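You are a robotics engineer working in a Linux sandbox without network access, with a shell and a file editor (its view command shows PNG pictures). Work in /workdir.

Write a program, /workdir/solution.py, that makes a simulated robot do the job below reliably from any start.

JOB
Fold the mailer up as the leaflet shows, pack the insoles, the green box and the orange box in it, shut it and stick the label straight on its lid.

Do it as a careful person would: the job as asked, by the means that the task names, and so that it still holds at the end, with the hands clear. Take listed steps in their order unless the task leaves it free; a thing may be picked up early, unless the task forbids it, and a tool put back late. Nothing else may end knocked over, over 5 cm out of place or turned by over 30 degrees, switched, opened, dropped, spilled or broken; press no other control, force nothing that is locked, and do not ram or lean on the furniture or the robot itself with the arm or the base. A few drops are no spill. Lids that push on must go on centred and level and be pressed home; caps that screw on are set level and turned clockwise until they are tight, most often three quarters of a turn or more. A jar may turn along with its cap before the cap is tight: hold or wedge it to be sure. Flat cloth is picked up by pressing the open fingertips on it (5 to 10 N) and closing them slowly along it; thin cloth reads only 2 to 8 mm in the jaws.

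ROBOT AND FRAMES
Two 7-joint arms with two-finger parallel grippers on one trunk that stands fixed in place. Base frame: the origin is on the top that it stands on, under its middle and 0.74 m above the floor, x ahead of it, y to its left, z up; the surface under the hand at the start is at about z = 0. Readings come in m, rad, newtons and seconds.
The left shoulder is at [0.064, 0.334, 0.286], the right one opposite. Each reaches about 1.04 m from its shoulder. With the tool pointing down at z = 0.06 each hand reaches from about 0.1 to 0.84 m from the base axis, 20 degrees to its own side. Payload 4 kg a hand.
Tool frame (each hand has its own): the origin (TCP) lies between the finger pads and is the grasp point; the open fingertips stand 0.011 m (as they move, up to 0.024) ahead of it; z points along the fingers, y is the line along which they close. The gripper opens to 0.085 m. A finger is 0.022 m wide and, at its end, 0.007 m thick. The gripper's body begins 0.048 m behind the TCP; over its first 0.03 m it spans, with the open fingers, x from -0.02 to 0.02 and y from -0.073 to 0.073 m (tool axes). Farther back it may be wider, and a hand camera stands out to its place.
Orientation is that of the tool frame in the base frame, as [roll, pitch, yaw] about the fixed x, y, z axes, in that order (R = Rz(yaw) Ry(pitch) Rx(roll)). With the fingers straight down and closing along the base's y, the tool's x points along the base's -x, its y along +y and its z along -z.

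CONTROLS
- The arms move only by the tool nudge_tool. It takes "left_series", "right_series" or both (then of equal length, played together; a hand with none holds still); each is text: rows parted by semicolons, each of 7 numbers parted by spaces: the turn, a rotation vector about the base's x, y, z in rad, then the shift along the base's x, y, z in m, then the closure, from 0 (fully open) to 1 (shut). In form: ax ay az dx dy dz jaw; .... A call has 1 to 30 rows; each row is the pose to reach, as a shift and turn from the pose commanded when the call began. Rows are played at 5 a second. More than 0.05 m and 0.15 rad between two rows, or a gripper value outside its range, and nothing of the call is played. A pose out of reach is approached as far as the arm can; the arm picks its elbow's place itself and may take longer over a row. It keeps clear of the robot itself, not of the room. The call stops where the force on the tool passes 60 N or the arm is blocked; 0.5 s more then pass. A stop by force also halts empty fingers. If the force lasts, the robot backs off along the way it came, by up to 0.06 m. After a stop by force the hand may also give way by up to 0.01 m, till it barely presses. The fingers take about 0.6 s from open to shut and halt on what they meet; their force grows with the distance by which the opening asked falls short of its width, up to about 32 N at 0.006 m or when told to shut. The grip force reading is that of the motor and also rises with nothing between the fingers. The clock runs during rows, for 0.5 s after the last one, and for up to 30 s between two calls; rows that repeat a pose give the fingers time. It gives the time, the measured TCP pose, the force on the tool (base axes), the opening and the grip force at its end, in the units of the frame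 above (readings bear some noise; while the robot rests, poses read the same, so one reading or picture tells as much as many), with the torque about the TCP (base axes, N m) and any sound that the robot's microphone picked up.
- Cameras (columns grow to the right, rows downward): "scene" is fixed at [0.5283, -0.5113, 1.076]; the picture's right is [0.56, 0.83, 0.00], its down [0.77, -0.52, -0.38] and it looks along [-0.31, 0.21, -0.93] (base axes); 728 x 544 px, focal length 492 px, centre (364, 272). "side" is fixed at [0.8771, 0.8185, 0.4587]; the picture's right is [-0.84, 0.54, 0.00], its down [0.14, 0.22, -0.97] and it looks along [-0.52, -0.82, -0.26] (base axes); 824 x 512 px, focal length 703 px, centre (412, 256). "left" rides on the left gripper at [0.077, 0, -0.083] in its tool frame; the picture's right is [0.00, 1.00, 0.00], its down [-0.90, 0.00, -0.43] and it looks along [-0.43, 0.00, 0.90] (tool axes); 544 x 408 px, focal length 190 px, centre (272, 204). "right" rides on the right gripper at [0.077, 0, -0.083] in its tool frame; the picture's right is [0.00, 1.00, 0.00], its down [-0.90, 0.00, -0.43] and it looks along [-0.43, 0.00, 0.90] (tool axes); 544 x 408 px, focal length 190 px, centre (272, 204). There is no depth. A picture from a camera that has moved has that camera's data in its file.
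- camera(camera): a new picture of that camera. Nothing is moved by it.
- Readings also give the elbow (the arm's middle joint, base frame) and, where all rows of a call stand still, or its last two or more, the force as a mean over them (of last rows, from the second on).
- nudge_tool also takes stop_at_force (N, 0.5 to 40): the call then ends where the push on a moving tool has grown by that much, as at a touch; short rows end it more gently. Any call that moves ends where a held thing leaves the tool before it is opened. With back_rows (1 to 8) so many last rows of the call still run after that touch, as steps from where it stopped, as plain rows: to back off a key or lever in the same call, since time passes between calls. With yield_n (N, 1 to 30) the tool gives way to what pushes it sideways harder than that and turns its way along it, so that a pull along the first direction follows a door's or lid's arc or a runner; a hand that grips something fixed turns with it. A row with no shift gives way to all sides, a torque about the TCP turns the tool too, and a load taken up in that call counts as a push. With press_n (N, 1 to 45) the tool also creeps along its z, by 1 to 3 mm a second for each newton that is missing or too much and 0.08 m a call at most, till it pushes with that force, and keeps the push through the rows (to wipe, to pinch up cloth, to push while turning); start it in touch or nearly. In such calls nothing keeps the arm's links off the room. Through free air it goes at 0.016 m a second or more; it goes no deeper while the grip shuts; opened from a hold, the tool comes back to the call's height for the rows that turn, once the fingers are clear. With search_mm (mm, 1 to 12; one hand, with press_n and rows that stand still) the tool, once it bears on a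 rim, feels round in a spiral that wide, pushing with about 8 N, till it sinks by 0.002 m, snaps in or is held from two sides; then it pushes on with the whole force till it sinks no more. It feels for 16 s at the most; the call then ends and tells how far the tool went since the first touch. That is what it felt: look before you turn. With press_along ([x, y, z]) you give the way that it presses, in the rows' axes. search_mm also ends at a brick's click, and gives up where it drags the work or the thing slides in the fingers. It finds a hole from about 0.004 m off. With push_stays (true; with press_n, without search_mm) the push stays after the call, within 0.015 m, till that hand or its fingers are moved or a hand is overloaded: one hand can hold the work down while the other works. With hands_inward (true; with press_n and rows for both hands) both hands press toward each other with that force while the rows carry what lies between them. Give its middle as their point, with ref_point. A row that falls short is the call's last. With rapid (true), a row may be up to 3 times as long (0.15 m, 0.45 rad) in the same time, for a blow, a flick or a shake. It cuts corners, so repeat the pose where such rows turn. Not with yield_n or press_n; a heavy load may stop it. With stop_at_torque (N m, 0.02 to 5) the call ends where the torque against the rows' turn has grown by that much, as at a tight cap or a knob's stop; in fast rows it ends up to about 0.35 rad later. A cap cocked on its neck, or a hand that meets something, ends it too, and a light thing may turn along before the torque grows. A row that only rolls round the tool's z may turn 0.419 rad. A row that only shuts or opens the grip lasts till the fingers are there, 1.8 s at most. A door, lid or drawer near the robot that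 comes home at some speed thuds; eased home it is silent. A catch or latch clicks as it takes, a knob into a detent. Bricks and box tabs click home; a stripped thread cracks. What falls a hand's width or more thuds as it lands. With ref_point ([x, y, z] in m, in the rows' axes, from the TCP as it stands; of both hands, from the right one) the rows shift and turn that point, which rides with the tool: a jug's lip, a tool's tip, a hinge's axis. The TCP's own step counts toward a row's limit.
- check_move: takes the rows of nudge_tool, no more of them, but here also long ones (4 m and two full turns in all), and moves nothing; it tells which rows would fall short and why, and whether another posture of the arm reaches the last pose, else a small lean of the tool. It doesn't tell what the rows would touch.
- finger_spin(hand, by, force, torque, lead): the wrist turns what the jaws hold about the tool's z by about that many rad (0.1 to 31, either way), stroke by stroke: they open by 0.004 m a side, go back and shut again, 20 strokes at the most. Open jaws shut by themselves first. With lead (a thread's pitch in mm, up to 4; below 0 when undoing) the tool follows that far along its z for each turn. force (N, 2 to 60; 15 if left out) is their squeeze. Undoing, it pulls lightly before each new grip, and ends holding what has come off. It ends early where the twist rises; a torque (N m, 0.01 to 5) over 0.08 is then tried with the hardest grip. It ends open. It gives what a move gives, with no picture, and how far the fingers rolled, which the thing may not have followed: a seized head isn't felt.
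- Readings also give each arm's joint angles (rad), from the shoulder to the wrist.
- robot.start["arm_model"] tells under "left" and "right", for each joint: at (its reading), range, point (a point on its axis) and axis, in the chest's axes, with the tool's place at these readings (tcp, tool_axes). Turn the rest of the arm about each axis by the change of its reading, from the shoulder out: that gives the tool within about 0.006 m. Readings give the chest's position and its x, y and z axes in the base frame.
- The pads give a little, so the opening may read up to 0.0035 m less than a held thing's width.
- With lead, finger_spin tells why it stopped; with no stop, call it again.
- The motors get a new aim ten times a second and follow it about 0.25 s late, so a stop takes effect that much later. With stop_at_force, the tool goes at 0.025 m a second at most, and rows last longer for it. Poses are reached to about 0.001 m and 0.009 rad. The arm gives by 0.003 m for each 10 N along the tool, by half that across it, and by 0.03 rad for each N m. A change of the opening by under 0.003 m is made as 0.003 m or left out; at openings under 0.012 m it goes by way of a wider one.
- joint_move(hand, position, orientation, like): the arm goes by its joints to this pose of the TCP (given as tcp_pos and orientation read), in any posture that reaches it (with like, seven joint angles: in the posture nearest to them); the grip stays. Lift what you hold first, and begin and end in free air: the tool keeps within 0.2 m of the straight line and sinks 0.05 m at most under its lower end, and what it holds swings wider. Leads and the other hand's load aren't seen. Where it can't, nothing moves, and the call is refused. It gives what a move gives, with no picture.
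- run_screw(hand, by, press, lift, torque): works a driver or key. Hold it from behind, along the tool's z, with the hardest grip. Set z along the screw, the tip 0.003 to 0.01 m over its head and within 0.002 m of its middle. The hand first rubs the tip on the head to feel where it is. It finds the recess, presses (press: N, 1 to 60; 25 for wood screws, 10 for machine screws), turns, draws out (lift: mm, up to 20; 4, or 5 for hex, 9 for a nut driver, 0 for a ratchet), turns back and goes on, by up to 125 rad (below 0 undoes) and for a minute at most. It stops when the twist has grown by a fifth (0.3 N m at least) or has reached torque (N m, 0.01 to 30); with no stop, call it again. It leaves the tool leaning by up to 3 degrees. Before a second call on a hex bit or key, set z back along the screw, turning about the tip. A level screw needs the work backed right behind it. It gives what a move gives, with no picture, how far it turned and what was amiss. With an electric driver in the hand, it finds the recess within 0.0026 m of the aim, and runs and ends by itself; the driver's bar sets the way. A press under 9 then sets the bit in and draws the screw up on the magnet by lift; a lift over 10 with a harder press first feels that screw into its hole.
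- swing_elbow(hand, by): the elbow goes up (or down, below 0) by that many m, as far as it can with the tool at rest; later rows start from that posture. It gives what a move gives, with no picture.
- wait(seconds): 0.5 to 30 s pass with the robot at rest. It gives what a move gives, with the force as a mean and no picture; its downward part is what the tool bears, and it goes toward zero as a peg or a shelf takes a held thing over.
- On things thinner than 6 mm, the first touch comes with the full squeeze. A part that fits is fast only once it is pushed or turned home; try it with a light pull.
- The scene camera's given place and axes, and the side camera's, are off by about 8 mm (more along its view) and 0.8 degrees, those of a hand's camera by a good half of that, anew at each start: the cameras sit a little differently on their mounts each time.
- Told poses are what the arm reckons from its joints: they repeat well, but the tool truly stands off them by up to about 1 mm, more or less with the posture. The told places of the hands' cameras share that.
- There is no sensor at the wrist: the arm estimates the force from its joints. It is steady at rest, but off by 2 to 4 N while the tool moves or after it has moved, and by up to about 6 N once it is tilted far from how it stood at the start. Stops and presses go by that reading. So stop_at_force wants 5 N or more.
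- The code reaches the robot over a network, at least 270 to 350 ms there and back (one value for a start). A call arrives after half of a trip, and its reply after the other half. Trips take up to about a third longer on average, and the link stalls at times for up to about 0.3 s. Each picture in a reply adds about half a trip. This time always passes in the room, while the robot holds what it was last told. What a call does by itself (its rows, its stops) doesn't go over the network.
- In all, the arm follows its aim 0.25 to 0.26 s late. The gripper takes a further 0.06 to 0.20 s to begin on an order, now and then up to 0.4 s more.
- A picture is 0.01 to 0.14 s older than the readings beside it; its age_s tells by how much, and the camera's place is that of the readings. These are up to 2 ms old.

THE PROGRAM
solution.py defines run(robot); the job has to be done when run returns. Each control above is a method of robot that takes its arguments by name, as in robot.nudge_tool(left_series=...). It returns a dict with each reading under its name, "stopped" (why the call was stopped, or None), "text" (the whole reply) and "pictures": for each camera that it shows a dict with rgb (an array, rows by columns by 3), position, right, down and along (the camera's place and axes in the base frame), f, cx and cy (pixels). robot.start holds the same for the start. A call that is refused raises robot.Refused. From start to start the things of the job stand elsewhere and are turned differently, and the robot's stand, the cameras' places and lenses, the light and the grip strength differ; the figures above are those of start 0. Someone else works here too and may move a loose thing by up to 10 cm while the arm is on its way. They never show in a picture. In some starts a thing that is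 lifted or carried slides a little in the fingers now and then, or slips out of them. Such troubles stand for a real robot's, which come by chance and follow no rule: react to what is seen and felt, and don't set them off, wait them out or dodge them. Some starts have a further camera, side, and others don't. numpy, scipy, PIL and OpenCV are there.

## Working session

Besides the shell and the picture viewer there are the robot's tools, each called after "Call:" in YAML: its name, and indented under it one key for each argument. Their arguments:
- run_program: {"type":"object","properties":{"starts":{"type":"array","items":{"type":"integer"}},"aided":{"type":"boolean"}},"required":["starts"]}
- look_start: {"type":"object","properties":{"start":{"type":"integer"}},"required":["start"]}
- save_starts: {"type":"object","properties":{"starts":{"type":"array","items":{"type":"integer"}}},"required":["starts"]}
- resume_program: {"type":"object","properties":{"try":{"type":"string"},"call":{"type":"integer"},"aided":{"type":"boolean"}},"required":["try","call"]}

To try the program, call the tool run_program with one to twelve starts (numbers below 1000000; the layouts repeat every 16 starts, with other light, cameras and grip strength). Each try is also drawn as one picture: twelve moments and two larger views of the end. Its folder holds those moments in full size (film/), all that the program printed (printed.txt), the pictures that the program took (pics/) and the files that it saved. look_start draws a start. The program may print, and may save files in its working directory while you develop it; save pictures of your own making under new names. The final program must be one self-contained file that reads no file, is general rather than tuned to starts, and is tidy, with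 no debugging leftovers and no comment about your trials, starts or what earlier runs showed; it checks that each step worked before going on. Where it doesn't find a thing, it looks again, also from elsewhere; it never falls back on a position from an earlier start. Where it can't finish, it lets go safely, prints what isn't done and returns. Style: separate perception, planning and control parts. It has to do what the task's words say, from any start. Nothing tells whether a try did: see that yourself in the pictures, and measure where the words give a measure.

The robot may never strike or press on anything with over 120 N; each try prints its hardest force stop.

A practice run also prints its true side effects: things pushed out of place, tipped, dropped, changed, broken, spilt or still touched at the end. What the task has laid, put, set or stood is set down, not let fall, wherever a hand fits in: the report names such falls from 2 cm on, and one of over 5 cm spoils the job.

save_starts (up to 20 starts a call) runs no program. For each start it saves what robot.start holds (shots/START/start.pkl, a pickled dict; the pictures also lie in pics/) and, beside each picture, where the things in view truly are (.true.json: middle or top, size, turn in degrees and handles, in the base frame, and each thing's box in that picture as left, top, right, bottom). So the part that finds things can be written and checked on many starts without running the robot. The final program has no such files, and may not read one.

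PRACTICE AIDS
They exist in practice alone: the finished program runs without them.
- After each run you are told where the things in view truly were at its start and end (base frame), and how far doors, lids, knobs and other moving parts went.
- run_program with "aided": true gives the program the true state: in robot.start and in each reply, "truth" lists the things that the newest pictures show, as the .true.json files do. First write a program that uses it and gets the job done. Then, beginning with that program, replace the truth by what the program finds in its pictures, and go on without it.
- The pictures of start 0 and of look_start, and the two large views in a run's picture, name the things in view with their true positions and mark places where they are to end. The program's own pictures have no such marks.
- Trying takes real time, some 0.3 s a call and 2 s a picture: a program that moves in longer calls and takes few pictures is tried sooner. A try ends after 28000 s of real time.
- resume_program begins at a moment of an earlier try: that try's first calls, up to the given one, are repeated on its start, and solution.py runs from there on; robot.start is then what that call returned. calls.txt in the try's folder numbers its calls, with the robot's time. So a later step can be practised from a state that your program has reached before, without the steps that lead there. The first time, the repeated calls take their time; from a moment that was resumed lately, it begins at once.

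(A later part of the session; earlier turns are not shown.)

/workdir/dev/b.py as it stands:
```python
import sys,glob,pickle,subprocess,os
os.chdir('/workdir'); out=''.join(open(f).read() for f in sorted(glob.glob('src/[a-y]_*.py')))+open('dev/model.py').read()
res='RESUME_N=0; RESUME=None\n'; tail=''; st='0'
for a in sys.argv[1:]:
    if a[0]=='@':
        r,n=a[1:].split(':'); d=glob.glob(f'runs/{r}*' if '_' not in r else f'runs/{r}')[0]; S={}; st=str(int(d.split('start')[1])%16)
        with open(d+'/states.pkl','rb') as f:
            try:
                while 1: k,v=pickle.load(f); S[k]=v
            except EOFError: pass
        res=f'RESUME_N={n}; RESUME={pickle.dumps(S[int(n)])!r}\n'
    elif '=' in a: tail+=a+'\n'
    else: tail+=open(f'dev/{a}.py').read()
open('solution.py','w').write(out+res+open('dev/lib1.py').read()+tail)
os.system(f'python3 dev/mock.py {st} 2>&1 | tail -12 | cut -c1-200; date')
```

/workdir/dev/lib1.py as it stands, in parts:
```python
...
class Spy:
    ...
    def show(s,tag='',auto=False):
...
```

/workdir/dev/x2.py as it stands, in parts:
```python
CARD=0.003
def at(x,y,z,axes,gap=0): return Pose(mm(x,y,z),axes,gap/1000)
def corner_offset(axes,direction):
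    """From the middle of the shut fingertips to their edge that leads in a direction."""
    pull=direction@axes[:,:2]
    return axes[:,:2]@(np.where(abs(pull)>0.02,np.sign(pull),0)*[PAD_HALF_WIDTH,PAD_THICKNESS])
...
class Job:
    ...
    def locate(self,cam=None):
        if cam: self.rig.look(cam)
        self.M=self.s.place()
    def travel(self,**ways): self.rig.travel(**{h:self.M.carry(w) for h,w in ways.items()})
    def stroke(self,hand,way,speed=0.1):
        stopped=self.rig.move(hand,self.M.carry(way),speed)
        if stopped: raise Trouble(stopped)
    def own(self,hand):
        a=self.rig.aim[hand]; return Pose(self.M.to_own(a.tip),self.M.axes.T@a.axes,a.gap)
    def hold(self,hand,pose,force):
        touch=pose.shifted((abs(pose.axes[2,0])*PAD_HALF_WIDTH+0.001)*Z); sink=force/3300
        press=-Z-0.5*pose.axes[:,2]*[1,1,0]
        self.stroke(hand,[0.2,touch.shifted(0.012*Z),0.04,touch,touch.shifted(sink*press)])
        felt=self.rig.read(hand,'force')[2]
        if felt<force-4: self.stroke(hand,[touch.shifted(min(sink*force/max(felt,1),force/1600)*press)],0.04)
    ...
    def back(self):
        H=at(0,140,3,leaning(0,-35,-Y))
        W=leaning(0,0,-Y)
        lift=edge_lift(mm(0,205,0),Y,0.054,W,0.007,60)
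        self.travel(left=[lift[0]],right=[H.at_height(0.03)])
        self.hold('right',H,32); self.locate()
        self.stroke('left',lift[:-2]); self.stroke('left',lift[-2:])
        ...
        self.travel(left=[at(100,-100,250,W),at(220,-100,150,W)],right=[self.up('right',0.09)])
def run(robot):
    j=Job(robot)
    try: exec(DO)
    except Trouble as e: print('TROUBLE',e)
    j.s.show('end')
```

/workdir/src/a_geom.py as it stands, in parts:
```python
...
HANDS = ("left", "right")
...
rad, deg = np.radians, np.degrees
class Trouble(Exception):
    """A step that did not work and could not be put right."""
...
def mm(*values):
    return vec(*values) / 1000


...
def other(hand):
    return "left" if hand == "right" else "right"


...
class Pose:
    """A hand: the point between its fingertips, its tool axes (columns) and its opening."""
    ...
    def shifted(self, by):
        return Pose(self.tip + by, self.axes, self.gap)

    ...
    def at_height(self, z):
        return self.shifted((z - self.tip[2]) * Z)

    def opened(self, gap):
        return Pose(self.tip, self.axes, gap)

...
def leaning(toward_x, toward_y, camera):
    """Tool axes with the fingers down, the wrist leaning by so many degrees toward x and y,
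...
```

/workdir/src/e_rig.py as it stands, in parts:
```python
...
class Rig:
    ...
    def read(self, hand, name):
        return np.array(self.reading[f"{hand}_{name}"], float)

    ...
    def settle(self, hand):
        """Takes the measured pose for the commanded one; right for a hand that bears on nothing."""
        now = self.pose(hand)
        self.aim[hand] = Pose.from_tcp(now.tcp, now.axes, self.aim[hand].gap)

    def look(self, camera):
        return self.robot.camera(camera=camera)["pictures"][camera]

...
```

Call:
resume_program:
  try: "019_start0"
  call: 19
  aided: true

```text
start 0: the program ran to its end; ended at 102 s after 20 calls; force stops 0; side effects: none; picture: runs/020_start0/film.png
truly, at the start (base frame, m): mailer middle [0.221, -0.22, 0.002], turned 96.0 degrees; insoles middle [0.16, -0.588, 0.017], turned -103.0 degrees; mailer inside top [0.217, -0.221, 0.003], turned 96.0 degrees; green box middle [0.081, -0.571, 0.017], turned -103.0 degrees; orange box middle [-0.002, -0.552, 0.017], turned -103.0 degrees; label middle [0.225, 0.164, 0.075], turned 73.0 degrees; work t-shirt middle [-0.052, -0.832, 0.048], its own corners (two of the hem, then the upper outer ends) [[-0.061, -0.738, 0.008], [-0.033, -0.842, 0.006], [-0.181, -0.751, 0.016], [0.007, -0.763, 0.005]], the middle of its top edge [-0.085, -0.942, 0.008], 12% lying open; mailer right front ear middle [0.288, -0.102, 0.002], turned to -0.0 degrees (shut 90.0, open 0.0); laundry tub middle [-0.075, -0.84, 0.043], turned -180.0 degrees; mailer right inner wall middle [0.202, -0.03, 0.002], turned to -0.0 degrees (shut 90.0, open 0.0); mailer right wall top middle [0.206, -0.063, 0.002], turned to -0.0 degrees (shut 90.0, open 0.0); mailer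 right outer wall middle [0.209, -0.097, 0.002], turned to -0.0 degrees (shut 90.0, open 0.0); mailer front wall middle [0.3, -0.212, 0.002], turned to 0.0 degrees (shut 90.0, open 0.0); label feeder middle [0.178, 0.179, 0.038], turned 73.0 degrees; goods board middle [0.086, -0.572, 0.005], turned -103.0 degrees; mailer right back ear middle [0.133, -0.117, 0.002], turned to 0.0 degrees (shut 90.0, open 0.0)
truly, at the end (base frame, m): mailer middle [0.284, -0.162, 0.002], turned 90.0 degrees; insoles middle [0.16, -0.588, 0.017], turned -103.0 degrees; mailer inside top [0.28, -0.162, 0.003], turned 90.0 degrees; green box middle [0.081, -0.571, 0.017], turned -103.0 degrees; orange box middle [-0.002, -0.552, 0.017], turned -103.0 degrees; label middle [0.225, 0.164, 0.075], turned 73.0 degrees; mailer right outer wall middle [0.283, -0.038, 0.002], turned to 0.0 degrees (shut 90.0, open 0.0); mailer right front ear middle [0.338, -0.051, 0.03], turned to -0.8 degrees (shut 90.0, open 0.0); mailer right wall top middle [0.283, -0.004, 0.002], turned to 0.7 degrees (shut 90.0, open 0.0); mailer right back ear middle [0.226, -0.051, 0.029], turned to 0.2 degrees (shut 90.0, open 0.0); mailer right inner wall middle [0.283, 0.026, 0.013], turned to 22.0 degrees (shut 90.0, open 0.0); mailer right lid wing middle [0.204, -0.059, 0.105], turned to 0.2 degrees (shut 90.0, open 0.0); mailer front wall middle [0.339, -0.162, 0.031], turned to 79.2 degrees (shut 90.0, open 0.0); mailer back wall middle [0.226, -0.163, 0.031], turned to 73.3 degrees (shut 90.0, open 0.0); mailer lid middle [0.205, -0.163, 0.106], turned to 1.3 degrees (shut 90.0, open 0.0); label feeder middle [0.178, 0.179, 0.038], turned 73.0 degrees
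truly, parts that move: mailer right front ear turns from 90 (shut) to 0 (open) degrees: -0 at the start, -0.8 to -0 on the way, -0.8 at the end; mailer right inner wall turns from 90 (shut) to 0 (open) degrees: -0 at the start, -0 to 51.7 on the way, 22 at the end; mailer right wall top turns from 90 (shut) to 0 (open) degrees: -0 at the start, -0 to 2.4 on the way, 0.7 at the end; mailer right outer wall turns from 90 (shut) to 0 (open) degrees: -0 at the start, -0 to 0.3 on the way, 0 at the end; mailer front wall turns from 90 (shut) to 0 (open) degrees: 0 at the start, 0 to 79.3 on the way, 79.2 at the end; mailer right back ear turns from 90 (shut) to 0 (open) degrees: 0 at the start, 0 to 0.2 on the way, 0.2 at the end; mailer left front ear turns from 90 (shut) to 0 (open) degrees: -0.8 at the start, -0.8 to -0.8 on the way, -0.8 at the end; mailer back wall turns from 90 (shut) to 0 (open) degrees: 0.1 at the start, 0 to 74 on the way, 73.3 at the end
[20] unhold t60 M(283,-161,2|90|0) F=79 K=22 
[22] hold t65 |r F(3,2,30) e(2,0,9) 
[23] hold t66 |r F(3,2,34) e(2,1,10) 
[24] back2 t68 L=6 K=31 
[25] back2 t70 B=26 L=14 K=38 I-=2 
[26] back2 t73 B=74 L=12 K=35 
[27] back2 t76 L=9 K=30 
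[30] back2 t84 L=1 K=24 
[34] hold t93 |r F(3,1,25) e(2,1,9) 
[35] hold t94 |r F(4,2,34) e(3,1,11) 
[37] lift_side t100 T+=2 I+=52 |l F(11,1,13) e(5,-0,3) 
[38] lift_side t101 T+=1 I+=22 
[39] end t102 M(284,-162,2|90|0) F=79 B=73 I+=22
```

```bash
cd /workdir && python3 - <<'EOF'
s=open('dev/x2.py').read()
j=s.index("def run(")
s=s[:j]+'''    def ears(self,s):
        worker='left' if s>0 else 'right'; holder=other(worker)
        H=at(-s*78,-8,3,leaning(-s*25,-14,-Y))
        def sweep(e,W,z):
            way=[]
            for a in(-12,15,45,75,105,130,150):
                ahead=-e*Y*np.cos(rad(a))-s*X*np.sin(rad(a)); along=s*X*np.cos(rad(a))-e*Y*np.sin(rad(a))
                way.append(Pose(mm(s*90,e*54,z)+0.032*along-ahead*(CARD/2+corner_offset(W,ahead)@ahead),W))
            return way
        front=sweep(-1,leaning(s*10,-8,-Y),20); back=sweep(1,leaning(s*48,-20,-Y),24)
        self.travel(**{worker:[front[0].at_height(0.09).shifted(mm(s*40,0,0)),front[0].at_height(0.09).shifted(mm(0,-25,0))],holder:[H.at_height(0.03)]})
        self.hold(holder,H,28); self.locate('side')
        self.stroke(worker,[0.2,front[0].shifted(mm(0,-15,0)),0.1]+front+front[-1:]*6)
        self.stroke(worker,front[-2:-5:-1]+[at(s*135,0,30,front[0].axes)],0.15)
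        self.travel(**{worker:[at(s*155,20,40,back[0].axes),at(s*155,80,35,back[0].axes)]})
        self.stroke(worker,back+back[-1:]*6)
        self.stroke(worker,back[-2:-4:-1]+[at(s*125,5,30,back[0].axes),at(s*170,0,70,back[0].axes)],0.15)
    def roll(self,s):
        worker='left' if s>0 else 'right'
        def P(x,z,lean,gap):
            W=leaning(s*lean,-10,-Y); out=W[:,1]*np.sign(W[0,1]*s)
            return Pose(mm(s*x,-3,z)+out*(gap/2+4)/1000,W,gap/1000)
        A=[P(93+4+r*np.cos(rad(a)),4+r*np.sin(rad(a)),35,0) for a,r in((2,122),(10,120),(25,117),(45,114),(70,112),(90,110),(102,108))]
        self.travel(**{worker:[P(240,50,35,0),P(235,10,35,0)]})
        self.stroke(worker,A[:4],0.07); self.stroke(worker,A[4:],0.1); self.rig.look('scene')
        for p in((60,98,25,60),(45,80,25,60),(42,66,25,56),(46,50,25,52),(54,38,20,41),(66,30,12,27),(75,27,0,16),(80.5,27,0,10)):
            self.stroke(worker,[P(*p)],0.06)
            if p[1]==38: self.rig.look(worker); self.rig.look('scene')
        self.stroke(worker,[P(*p).opened(0)]*2); self.rig.look(worker); self.rig.look('scene')
        self.stroke(worker,[P(*p).opened(0.04)]*2+[P(*p).opened(0.04).shifted(0.08*Z)]); self.rig.look(worker)
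'''+s[j:]
open('dev/x2.py','w').write(s)
EOF
python3 dev/b.py x2 @020:39 'DO="j.ears(1); j.roll(1)"'
```

```text
mock ok, t 39
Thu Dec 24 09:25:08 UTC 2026
```

Call:
resume_program:
  try: "020_start0"
  call: 39
  aided: true

```text
start 0: the program ran to its end; ended at 148 s after 27 calls; force stops 0; side effects: order box is still touched; picture: runs/021_start0/film.png
truly, at the start (base frame, m): mailer middle [0.221, -0.22, 0.002], turned 96.0 degrees; insoles middle [0.16, -0.588, 0.017], turned -103.0 degrees; mailer inside top [0.217, -0.221, 0.003], turned 96.0 degrees; green box middle [0.081, -0.571, 0.017], turned -103.0 degrees; orange box middle [-0.002, -0.552, 0.017], turned -103.0 degrees; label middle [0.225, 0.164, 0.075], turned 73.0 degrees; work t-shirt middle [-0.052, -0.832, 0.048], its own corners (two of the hem, then the upper outer ends) [[-0.061, -0.738, 0.008], [-0.033, -0.842, 0.006], [-0.181, -0.751, 0.016], [0.007, -0.763, 0.005]], the middle of its top edge [-0.085, -0.942, 0.008], 12% lying open; mailer right front ear middle [0.288, -0.102, 0.002], turned to -0.0 degrees (shut 90.0, open 0.0); laundry tub middle [-0.075, -0.84, 0.043], turned -180.0 degrees; mailer right inner wall middle [0.202, -0.03, 0.002], turned to -0.0 degrees (shut 90.0, open 0.0); mailer right wall top middle [0.206, -0.063, 0.002], turned to -0.0 degrees (shut 90.0, open 0.0); mailer right outer wall middle [0.209, -0.097, 0.002], turned to -0.0 degrees (shut 90.0, open 0.0); mailer front wall middle [0.3, -0.212, 0.002], turned to 0.0 degrees (shut 90.0, open 0.0); label feeder middle [0.178, 0.179, 0.038], turned 73.0 degrees; goods board middle [0.086, -0.572, 0.005], turned -103.0 degrees; mailer right back ear middle [0.133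, -0.117, 0.002], turned to 0.0 degrees (shut 90.0, open 0.0)
truly, at the end (base frame, m): mailer middle [0.283, -0.164, 0.002], turned 91.0 degrees; insoles middle [0.16, -0.588, 0.017], turned -103.0 degrees; mailer inside top [0.279, -0.164, 0.003], turned 91.0 degrees; green box middle [0.081, -0.571, 0.017], turned -103.0 degrees; orange box middle [-0.002, -0.552, 0.017], turned -103.0 degrees; label middle [0.225, 0.164, 0.075], turned 73.0 degrees; mailer left outer wall middle [0.285, -0.288, 0.002], turned to 0.2 degrees (shut 90.0, open 0.0); mailer left front ear middle [0.343, -0.274, 0.029], turned to -0.7 degrees (shut 90.0, open 0.0); mailer left wall top middle [0.286, -0.321, 0.002], turned to -1.1 degrees (shut 90.0, open 0.0); mailer left back ear middle [0.226, -0.276, 0.029], turned to 0.2 degrees (shut 90.0, open 0.0); mailer right front ear middle [0.318, -0.07, 0.036], turned to 82.0 degrees (shut 90.0, open 0.0); mailer front wall middle [0.341, -0.162, 0.03], turned to 72.5 degrees (shut 90.0, open 0.0); mailer right lid wing middle [0.195, -0.061, 0.104], turned to 0.2 degrees (shut 90.0, open 0.0); mailer right back ear middle [0.241, -0.068, 0.036], turned to 72.9 degrees (shut 90.0, open 0.0); mailer left inner wall middle [0.287, -0.354, 0.002], turned to 1.1 degrees (shut 90.0, open 0.0); mailer back wall middle [0.223, -0.165, 0.03], turned to 69.9 degrees (shut 90.0, open 0.0)
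truly, parts that move: mailer right front ear turns from 90 (shut) to 0 (open) degrees: -0 at the start, -0.8 to 151.5 on the way, 82 at the end; mailer right inner wall turns from 90 (shut) to 0 (open) degrees: -0 at the start, -0 to 51.7 on the way, 22.5 at the end; mailer right wall top turns from 90 (shut) to 0 (open) degrees: -0 at the start, -0 to 2.4 on the way, 0.4 at the end; mailer right outer wall turns from 90 (shut) to 0 (open) degrees: -0 at the start, -0 to 0.3 on the way, -0 at the end; mailer front wall turns from 90 (shut) to 0 (open) degrees: 0 at the start, 0 to 79.2 on the way, 72.5 at the end; mailer right back ear turns from 90 (shut) to 0 (open) degrees: 0 at the start, 0 to 135.4 on the way, 72.9 at the end; mailer lid turns from 90 (shut) to 0 (open) degrees: 0.1 at the start, -0 to 13.8 on the way, 1.3 at the end; mailer back wall turns from 90 (shut) to 0 (open) degrees: 0 at the start, 0 to 130.9 on the way, 69.9 at the end
[40] travel t105 M(284,-162,2|90|0) F=79 B=73 
[41] hold t107 |r F(4,2,26) e(2,0,7) 
[43] ears t111 M(282,-163,2|91|0) F=73 Ef+=152 
[44] ears t113 Ef+=82 I+=22 
[46] ears t120 B=71 Eb+=135 
[50] roll t129 Eb+=73 
[60] roll t141 Ef+=84 
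[62] roll t144 Ef+=89 |l w2.9 
[65] roll t147 Ef+=82 |l w40.0 
[66] end t147 M(283,-164,2|91|0) F=72 B=70 Ef+=82 Eb+=73 |r F(1,1,27) e(1,0,7)
```

```bash
cd /workdir && ls runs/021_start0/pics runs/021_start0/film; python3 -c "
import cv2;print(cv2.imread('runs/021_start0/film.png').shape)"
```

```text
runs/021_start0/film:
00_58s.png
01_65s.png
02_76s.png
03_81s.png
04_94s.png
05_100s.png
06_111s.png
07_120s.png
08_129s.png
09_137s.png
10_145s.png
11_148s.png

runs/021_start0/pics:
063_side.json
063_side.png
075_scene.json
075_scene.png
082_left.json
082_left.png
083_scene.json
083_scene.png
088_left.json
088_left.png
089_scene.json
089_scene.png
091_left.json
091_left.png
(1000, 1280, 3)
```

View /workdir/runs/021_start0/film.png

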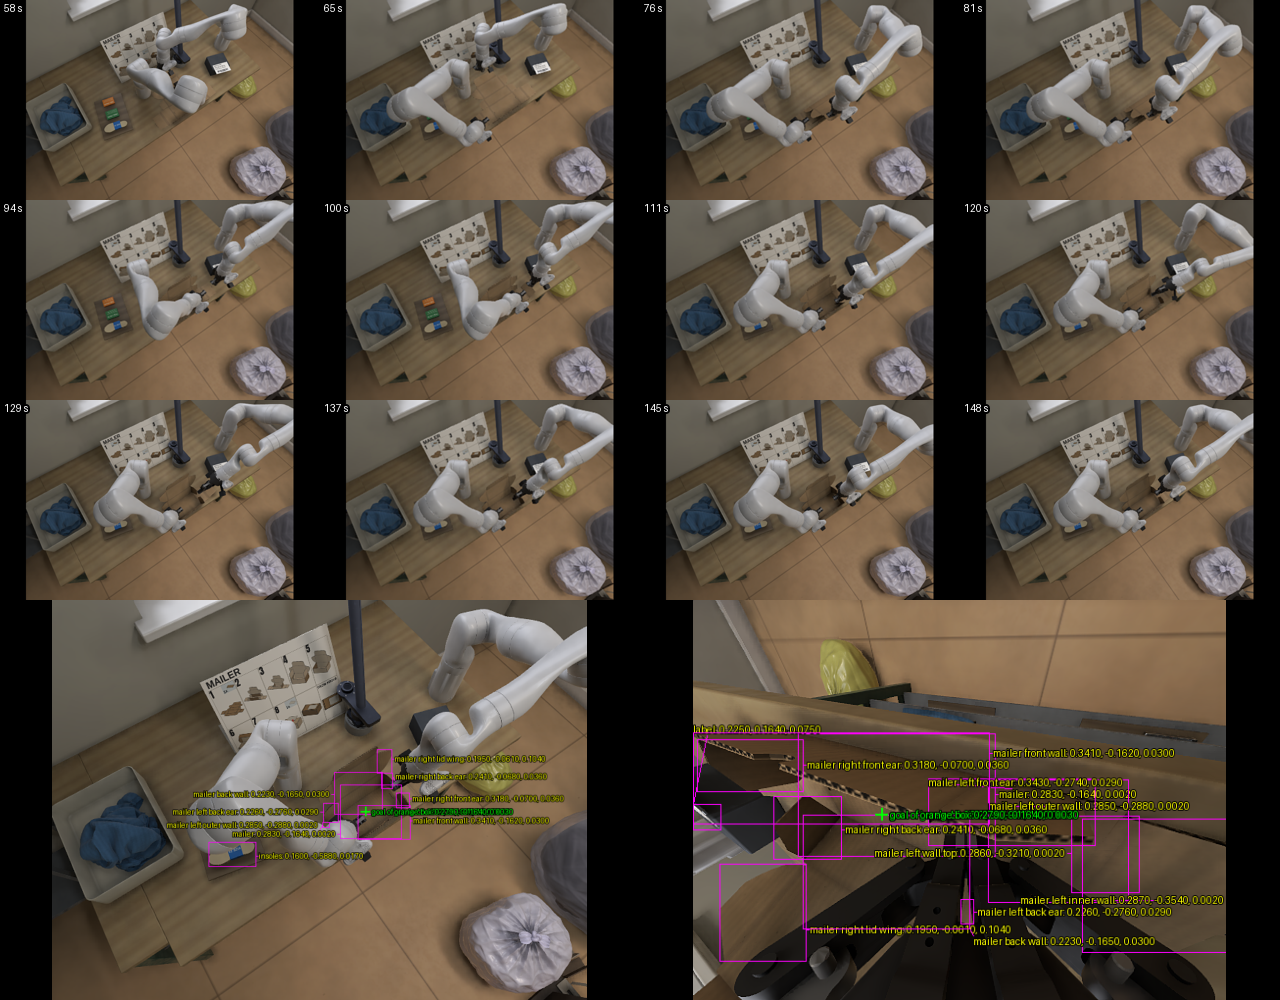

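```bash
cd /workdir && python3 - <<'EOF'
s=open('dev/x2.py').read()
s=s.replace("((2,122),(10,120),(25,117),(45,114),(70,112),(90,110),(102,108))","((2,112),(10,106),(25,104),(45,104),(70,106),(90,108),(102,108))")
s=s.replace("self.stroke(worker,A[4:],0.1); self.rig.look('scene')","self.stroke(worker,A[4:],0.1); self.rig.look('side')").replace("self.rig.look(worker); self.rig.look('scene')","self.rig.look(worker); self.rig.look('side')")
open('dev/x2.py','w').write(s)
EOF
python3 dev/b.py x2 @021:47 'DO="j.roll(1)"'
```

```text
mock ok, t 19
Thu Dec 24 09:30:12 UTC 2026
```

Call:
resume_program:
  try: "021_start0"
  call: 47
  aided: true

```text
start 0: the program ran to its end; ended at 140 s after 12 calls; force stops 0; side effects: order box is still touched; order box right side is still touched; order box right inner is still touched; picture: runs/022_start0/film.png
truly, at the start (base frame, m): mailer middle [0.221, -0.22, 0.002], turned 96.0 degrees; insoles middle [0.16, -0.588, 0.017], turned -103.0 degrees; mailer inside top [0.217, -0.221, 0.003], turned 96.0 degrees; green box middle [0.081, -0.571, 0.017], turned -103.0 degrees; orange box middle [-0.002, -0.552, 0.017], turned -103.0 degrees; label middle [0.225, 0.164, 0.075], turned 73.0 degrees; work t-shirt middle [-0.052, -0.832, 0.048], its own corners (two of the hem, then the upper outer ends) [[-0.061, -0.738, 0.008], [-0.033, -0.842, 0.006], [-0.181, -0.751, 0.016], [0.007, -0.763, 0.005]], the middle of its top edge [-0.085, -0.942, 0.008], 12% lying open; mailer right front ear middle [0.288, -0.102, 0.002], turned to -0.0 degrees (shut 90.0, open 0.0); laundry tub middle [-0.075, -0.84, 0.043], turned -180.0 degrees; mailer right inner wall middle [0.202, -0.03, 0.002], turned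 to -0.0 degrees (shut 90.0, open 0.0); mailer right wall top middle [0.206, -0.063, 0.002], turned to -0.0 degrees (shut 90.0, open 0.0); mailer right outer wall middle [0.209, -0.097, 0.002], turned to -0.0 degrees (shut 90.0, open 0.0); mailer front wall middle [0.3, -0.212, 0.002], turned to 0.0 degrees (shut 90.0, open 0.0); label feeder middle [0.178, 0.179, 0.038], turned 73.0 degrees; goods board middle [0.086, -0.572, 0.005], turned -103.0 degrees; mailer right back ear middle [0.133, -0.117, 0.002], turned to 0.0 degrees (shut 90.0, open 0.0)
truly, at the end (base frame, m): mailer middle [0.283, -0.163, 0.002], turned 91.0 degrees; insoles middle [0.16, -0.588, 0.017], turned -103.0 degrees; mailer inside top [0.279, -0.163, 0.003], turned 91.0 degrees; green box middle [0.081, -0.571, 0.017], turned -103.0 degrees; orange box middle [-0.002, -0.552, 0.017], turned -103.0 degrees; label middle [0.225, 0.164, 0.075], turned 73.0 degrees; mailer right inner wall middle [0.281, -0.087, 0.043], turned to 130.8 degrees (shut 90.0, open 0.0); mailer right wall top middle [0.28, -0.071, 0.066], turned to 19.6 degrees (shut 90.0, open 0.0); mailer right outer wall middle [0.28, -0.07, 0.032], turned to 90.4 degrees (shut 90.0, open 0.0); mailer right front ear middle [0.318, -0.072, 0.036], turned to 89.9 degrees (shut 90.0, open 0.0); mailer left outer wall middle [0.285, -0.287, 0.002], turned to 0.2 degrees (shut 90.0, open 0.0); mailer left front ear middle [0.343, -0.273, 0.029], turned to -0.7 degrees (shut 90.0, open 0.0); mailer right back ear middle [0.24, -0.074, 0.037], turned to 90.0 degrees (shut 90.0, open 0.0); mailer left wall top middle [0.286, -0.321, 0.002], turned to -1.1 degrees (shut 90.0, open 0.0); mailer left back ear middle [0.225, -0.276,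 0.028], turned to 0.2 degrees (shut 90.0, open 0.0); mailer front wall middle [0.341, -0.162, 0.03], turned to 72.6 degrees (shut 90.0, open 0.0)
truly, parts that move: mailer right front ear turns from 90 (shut) to 0 (open) degrees: -0 at the start, -0.8 to 151.5 on the way, 89.9 at the end; mailer right inner wall turns from 90 (shut) to 0 (open) degrees: -0 at the start, -0 to 130.8 on the way, 130.8 at the end; mailer right wall top turns from 90 (shut) to 0 (open) degrees: -0 at the start, -0 to 19.6 on the way, 19.6 at the end; mailer right outer wall turns from 90 (shut) to 0 (open) degrees: -0 at the start, -0 to 92 on the way, 90.4 at the end; mailer front wall turns from 90 (shut) to 0 (open) degrees: 0 at the start, 0 to 79.2 on the way, 72.6 at the end; mailer right back ear turns from 90 (shut) to 0 (open) degrees: 0 at the start, 0 to 135.4 on the way, 90 at the end; mailer right lid wing turns from 90 (shut) to 0 (open) degrees: 0.2 at the start, 0.2 to 0.2 on the way, 0.2 at the end; mailer back wall turns from 90 (shut) to 0 (open) degrees: 73.3 at the start, 67.5 to 73.3 on the way, 67.5 at the end
[48] travel t124 M(283,-163,2|91|0) F=73 B=70 I+=22 |r F(2,1,26) e(1,1,7) 
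[49] roll t127 Ef+=82 Eb+=73 O+=28 T+=8 I+=39 
[50] roll t129 Ef+=85 Eb+=84 O+=79 I+=42 
[52] roll t131 Ef+=88 Eb+=88 O+=86 T+=11 I+=48 
[53] roll t132 Ef+=94 Eb+=93 O+=92 T+=15 I+=64 
[54] roll t134 I+=82 
[55] roll t135 Ef+=90 Eb+=90 T+=13 I+=104 
[56] roll t137 B=68 O+=88 T+=11 I+=124 
  STOP 59 stopped in row 1 (left hand): the held thing left the tool; the commanded pose is now the measured one
TROUBLE stopped in row 1 (left hand): the held thing left the tool; the commanded pose is now the measured one
[59] end t140 M(283,-163,2|91|0) F=73 Ef+=90 Eb+=90 O+=90 T+=20 I+=131 |r F(-1,0,6) e(1,0,8)
```

```bash
cd /workdir && python3 - <<'EOF'
s=open('dev/x2.py').read()
s=s.replace("((2,112),(10,106),(25,104),(45,104),(70,106),(90,108),(102,108))","((2,112),(10,106),(25,102),(45,96),(70,89),(90,83),(102,80))")
i=s.index("        for p in((60,98"); j=s.index("        self.stroke(worker,[P(*p).opened(0)]")
s=s[:i]+'''        self.stroke(worker,[P(68,77,32,25)],0.04)
        self.stroke(worker,[P(62,68,30,38)],0.04)
        B=((59,57,28,40),(60,45,22,38),(66,34,12,28),(75,28,0,16),(80.5,27,0,10)); p=B[-1]
        self.stroke(worker,[P(*p) for p in B],0.04)
'''+s[j:]
open('dev/x2.py','w').write(s)
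s=open('src/e_rig.py').read()
s=s.replace('''                if stopped:
                    self.settle(hand)
            if stopped:
''','''            if stopped:
                for hand in HANDS if self.reading["stopped"] else part:
                    self.settle(hand)
''')
open('src/e_rig.py','w').write(s)
EOF
python3 dev/b.py x2 @021:47 'DO="j.roll(1)"'
```

```text
mock ok, t 15
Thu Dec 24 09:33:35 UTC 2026
```

Call:
resume_program:
  try: "021_start0"
  call: 47
  aided: true

```text
start 0: the program ran to its end; ended at 137 s after 8 calls; force stops 0; side effects: order box is still touched; order box right inner is still touched; picture: runs/023_start0/film.png
truly, at the start (base frame, m): mailer middle [0.221, -0.22, 0.002], turned 96.0 degrees; insoles middle [0.16, -0.588, 0.017], turned -103.0 degrees; mailer inside top [0.217, -0.221, 0.003], turned 96.0 degrees; green box middle [0.081, -0.571, 0.017], turned -103.0 degrees; orange box middle [-0.002, -0.552, 0.017], turned -103.0 degrees; label middle [0.225, 0.164, 0.075], turned 73.0 degrees; work t-shirt middle [-0.052, -0.832, 0.048], its own corners (two of the hem, then the upper outer ends) [[-0.061, -0.738, 0.008], [-0.033, -0.842, 0.006], [-0.181, -0.751, 0.016], [0.007, -0.763, 0.005]], the middle of its top edge [-0.085, -0.942, 0.008], 12% lying open; mailer right front ear middle [0.288, -0.102, 0.002], turned to -0.0 degrees (shut 90.0, open 0.0); laundry tub middle [-0.075, -0.84, 0.043], turned -180.0 degrees; mailer right inner wall middle [0.202, -0.03, 0.002], turned to -0.0 degrees (shut 90.0, open 0.0); mailer right wall top middle [0.206, -0.063, 0.002], turned to -0.0 degrees (shut 90.0, open 0.0); mailer right outer wall middle [0.209, -0.097, 0.002], turned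 to -0.0 degrees (shut 90.0, open 0.0); mailer front wall middle [0.3, -0.212, 0.002], turned to 0.0 degrees (shut 90.0, open 0.0); label feeder middle [0.178, 0.179, 0.038], turned 73.0 degrees; goods board middle [0.086, -0.572, 0.005], turned -103.0 degrees; mailer right back ear middle [0.133, -0.117, 0.002], turned to 0.0 degrees (shut 90.0, open 0.0)
truly, at the end (base frame, m): mailer middle [0.283, -0.16, 0.002], turned 91.0 degrees; insoles middle [0.16, -0.588, 0.017], turned -103.0 degrees; mailer inside top [0.279, -0.16, 0.003], turned 91.0 degrees; green box middle [0.081, -0.571, 0.017], turned -103.0 degrees; label middle [0.225, 0.164, 0.075], turned 73.0 degrees; mailer right inner wall middle [0.281, -0.084, 0.061], turned to 107.3 degrees (shut 90.0, open 0.0); mailer left outer wall middle [0.285, -0.284, 0.002], turned to 0.2 degrees (shut 90.0, open 0.0); mailer left front ear middle [0.34, -0.271, 0.03], turned to -0.7 degrees (shut 90.0, open 0.0); mailer right wall top middle [0.281, -0.055, 0.065], turned to 7.4 degrees (shut 90.0, open 0.0); mailer right front ear middle [0.324, -0.086, 0.033], turned to 140.8 degrees (shut 90.0, open 0.0); mailer right outer wall middle [0.281, -0.061, 0.032], turned to 78.7 degrees (shut 90.0, open 0.0); mailer left wall top middle [0.285, -0.318, 0.002], turned to -1.1 degrees (shut 90.0, open 0.0); mailer right back ear middle [0.24, -0.069, 0.037], turned to 84.1 degrees (shut 90.0, open 0.0); mailer left back ear middle [0.224, -0.273, 0.028], turned to 0.2 degrees (shut 90.0, open 0.0); mailer front wall middle [0.338, -0.159, 0.031], turned to 77.1 degrees (shut 90.0, open 0.0); mailer back wall middle [0.222, -0.161, 0.03], turned to 67.1 degrees (shut 90.0, open 0.0)
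truly, parts that move: mailer right front ear turns from 90 (shut) to 0 (open) degrees: -0 at the start, -0 to 145.5 on the way, 140.8 at the end; mailer right inner wall turns from 90 (shut) to 0 (open) degrees: -0 at the start, -0 to 107.3 on the way, 107.3 at the end; mailer right wall top turns from 90 (shut) to 0 (open) degrees: -0 at the start, -0 to 13.8 on the way, 7.4 at the end; mailer right outer wall turns from 90 (shut) to 0 (open) degrees: -0 at the start, -0 to 79.8 on the way, 78.7 at the end; mailer front wall turns from 90 (shut) to 0 (open) degrees: 0 at the start, 0 to 79.5 on the way, 77.1 at the end; mailer right back ear turns from 90 (shut) to 0 (open) degrees: 0 at the start, 0 to 84.7 on the way, 84.1 at the end; mailer left outer wall turns from 90 (shut) to 0 (open) degrees: 0.2 at the start, 0.2 to 0.2 on the way, 0.2 at the end; mailer left front ear turns from 90 (shut) to 0 (open) degrees: -0.8 at the start, -0.8 to -0.7 on the way, -0.7 at the end
[48] travel t124 M(283,-163,2|91|0) F=73 B=70 I+=22 |r F(1,1,26) e(1,1,7) 
[49] roll t126 Ef+=82 Eb+=73 O+=26 T+=10 I+=44 
[50] roll t129 Eb+=80 O+=69 T+=14 I+=77 
[52] roll t130 Ef+=94 Eb+=76 O+=62 I+=103 |l F(2,1,6) e(0,-0,2) 
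[53] roll t132 Ef+=97 T+=12 |l w42.1 
[54] roll t134 F=80 B=67 Ef+=146 Eb+=85 O+=80 T+=8 I+=107 |l F(-22,0,43) e(-27,0,28) |l w23.1 
  STOP 55 stopped in row 2 (left hand): the arm was blocked; the commanded pose is now the measured one
TROUBLE stopped in row 2 (left hand): the arm was blocked; the commanded pose is now the measured one
[55] end t137 M(283,-160,2|91|0) F=77 B=67 Ef+=141 Eb+=84 O+=79 T+=7 I+=107 |l F(-0,-0,6) e(0,0,0) |l w0.0 |r F(-1,-1,8) e(0,0,0)
```

```bash
cd /workdir && cat > dev/x3.py <<'EOF'
def pinch(self,s=1):
    worker='left'
    def P(x,z,lean,gap):
        W=leaning(s*lean,-10,-Y); out=W[:,1]*np.sign(W[0,1]*s)
        return Pose(mm(s*x,-3,z)+out*(gap/2+4)/1000,W,gap/1000)
    def go(way):
        for k in range(3):
            try: return self.stroke(worker,way,0.04)
            except Trouble: way=way[-1:]
    go([P(64,30,12,29),P(75,27,0,16)]); self.s.show()
    p=P(80.5,27,0,10)
    go([p,p.opened(0)]); self.s.show(); self.rig.look('right'); self.rig.look('side')
    go([p.opened(0).shifted(mm(0,0,-10))]); self.s.show()
    go([p.opened(0.03)]); self.s.show()
EOF
python3 dev/b.py x2 x3 @022:58 'DO="pinch(j)"'
```

```text
mock ok, t 5
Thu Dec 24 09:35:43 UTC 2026
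```

Call:
resume_program:
  try: "022_start0"
  call: 58
  aided: true

```text
start 0: the program ran to its end; ended at 145 s after 6 calls; force stops 0; side effects: order box is still touched; order box right inner is still touched; picture: runs/024_start0/film.png
truly, at the start (base frame, m): mailer middle [0.221, -0.22, 0.002], turned 96.0 degrees; insoles middle [0.16, -0.588, 0.017], turned -103.0 degrees; mailer inside top [0.217, -0.221, 0.003], turned 96.0 degrees; green box middle [0.081, -0.571, 0.017], turned -103.0 degrees; orange box middle [-0.002, -0.552, 0.017], turned -103.0 degrees; label middle [0.225, 0.164, 0.075], turned 73.0 degrees; work t-shirt middle [-0.052, -0.832, 0.048], its own corners (two of the hem, then the upper outer ends) [[-0.061, -0.738, 0.008], [-0.033, -0.842, 0.006], [-0.181, -0.751, 0.016], [0.007, -0.763, 0.005]], the middle of its top edge [-0.085, -0.942, 0.008], 12% lying open; mailer right front ear middle [0.288, -0.102, 0.002], turned to -0.0 degrees (shut 90.0, open 0.0); laundry tub middle [-0.075, -0.84, 0.043], turned -180.0 degrees; mailer right inner wall middle [0.202, -0.03, 0.002], turned to -0.0 degrees (shut 90.0, open 0.0); mailer right wall top middle [0.206, -0.063, 0.002], turned to -0.0 degrees (shut 90.0, open 0.0); mailer right outer wall middle [0.209, -0.097, 0.002], turned to -0.0 degrees (shut 90.0, open 0.0); mailer front wall middle [0.3, -0.212, 0.002], turned to 0.0 degrees (shut 90.0, open 0.0); label feeder middle [0.178, 0.179, 0.038], turned 73.0 degrees; goods board middle [0.086, -0.572, 0.005], turned -103.0 degrees; mailer right back ear middle [0.133, -0.117, 0.002], turned to 0.0 degrees (shut 90.0, open 0.0)
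truly, at the end (base frame, m): mailer middle [0.282, -0.164, 0.002], turned 91.0 degrees; insoles middle [0.16, -0.588, 0.017], turned -103.0 degrees; mailer inside top [0.278, -0.164, 0.003], turned 91.0 degrees; green box middle [0.081, -0.571, 0.017], turned -103.0 degrees; label middle [0.225, 0.164, 0.075], turned 73.0 degrees; mailer right inner wall middle [0.28, -0.085, 0.039], turned to 115.3 degrees (shut 90.0, open 0.0); mailer right wall top middle [0.28, -0.072, 0.065], turned to 45.9 degrees (shut 90.0, open 0.0); mailer right outer wall middle [0.28, -0.07, 0.032], turned to 89.6 degrees (shut 90.0, open 0.0); mailer right front ear middle [0.317, -0.073, 0.036], turned to 89.3 degrees (shut 90.0, open 0.0); mailer left outer wall middle [0.286, -0.288, 0.002], turned to 1.0 degrees (shut 90.0, open 0.0); mailer right back ear middle [0.24, -0.075, 0.037], turned to 89.3 degrees (shut 90.0, open 0.0); mailer left front ear middle [0.343, -0.273, 0.029], turned to -0.7 degrees (shut 90.0, open 0.0); mailer left wall top middle [0.286, -0.321, 0.003], turned to -1.1 degrees (shut 90.0, open 0.0); mailer left back ear middle [0.225, -0.276, 0.028], turned to 0.2 degrees (shut 90.0, open 0.0); mailer front wall middle [0.34, -0.162, 0.03], turned to 72.5 degrees (shut 90.0, open 0.0); mailer left inner wall middle [0.287, -0.354, 0.003], turned to 1.1 degrees (shut 90.0, open 0.0)
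truly, parts that move: mailer right front ear turns from 90 (shut) to 0 (open) degrees: -0 at the start, -0 to 95.8 on the way, 89.3 at the end; mailer right inner wall turns from 90 (shut) to 0 (open) degrees: -0 at the start, -0 to 125.1 on the way, 115.3 at the end; mailer right wall top turns from 90 (shut) to 0 (open) degrees: -0 at the start, -0 to 58.6 on the way, 45.9 at the end; mailer right outer wall turns from 90 (shut) to 0 (open) degrees: -0 at the start, -0 to 92 on the way, 89.6 at the end; mailer front wall turns from 90 (shut) to 0 (open) degrees: 0 at the start, 0 to 72.8 on the way, 72.5 at the end; mailer right back ear turns from 90 (shut) to 0 (open) degrees: 0 at the start, 0 to 94.4 on the way, 89.3 at the end; mailer left outer wall turns from 90 (shut) to 0 (open) degrees: 0.2 at the start, 0.2 to 1 on the way, 1 at the end; mailer left front ear turns from 90 (shut) to 0 (open) degrees: -0.8 at the start, -0.8 to -0.7 on the way, -0.7 at the end
[59]  t139 M(283,-163,2|91|0) F=73 Ef+=90 Eb+=90 O+=90 T+=41 I+=125 |l F(-4,-0,-1) e(-2,-0,-1) |l w18.5 |r F(1,1,27) e(1,1,7) 
[60]  t141 M(282,-164,2|91|0) F=73 Ef+=90 Eb+=90 O+=90 T+=57 I+=123 |l w9.1 |r F(1,1,27) e(1,1,7) 
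[63]  t143 M(282,-164,2|91|0) F=73 Ef+=90 Eb+=90 O+=90 T+=59 I+=121 |l F(10,2,17) e(0,-0,8) |r F(1,1,26) e(1,1,7) 
[64]  t145 M(282,-164,2|91|0) F=72 Ef+=89 Eb+=89 O+=90 T+=46 I+=115 |l w30.4 |r F(1,1,26) e(1,1,7) 
[64] end t145 M(282,-164,2|91|0) F=72 Ef+=89 Eb+=89 O+=90 T+=46 I+=115 |r F(1,1,26) e(1,1,7)
```

```bash
cd /workdir && python3 - <<'EOF'
s=open('dev/x2.py').read()
i=s.index("        A=[P(93+4"); j=s.index("def run(")
s=s[:i]+'''        def polar(*ar): return [P(93+r*np.cos(rad(a)),1.5+r*np.sin(rad(a)),35,0) for a,r in ar]
        self.travel(**{worker:[P(240,50,35,0),P(235,10,35,0)]})
        self.stroke(worker,polar((3,116),(11,111),(26,109),(45,108),(62,108),(78,108))+[0.15]+polar((60,108),(40,106),(30,98),(32,79)),0.09)
        self.stroke(worker,polar((50,78),(70,78),(85,78),(96,78)),0.08); self.rig.look('side')
        B=((78,76,35,18),(72.5,70,35,24),(69.5,62,30,26),(70,53,22,24),(72,44,12,21),(76,34,4,15),(80.5,32,0,10)); p=B[-1]
        for way in(B[:2],B[2:3],B[3:4],B[4:6],B[6:]):
            self.stroke(worker,[P(*b) for b in way],0.03)
        self.stroke(worker,[P(*p).opened(0)]*2); self.rig.look(other(worker)); self.rig.look('side')
        self.stroke(worker,[P(*p).opened(0.04)]*2+[P(*p).opened(0.04).shifted(0.08*Z)])
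'''+s[j:]
s=s.replace("        if stopped: raise Trouble(stopped)","        if stopped and 'left the tool' in stopped: return self.stroke(hand,way[-1:],speed)\n        if stopped: raise Trouble(stopped)")
open('dev/x2.py','w').write(s)
EOF
python3 dev/b.py x2 @021:47 'DO="j.roll(1)"'
```

```text
mock ok, t 18
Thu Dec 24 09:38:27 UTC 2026
```

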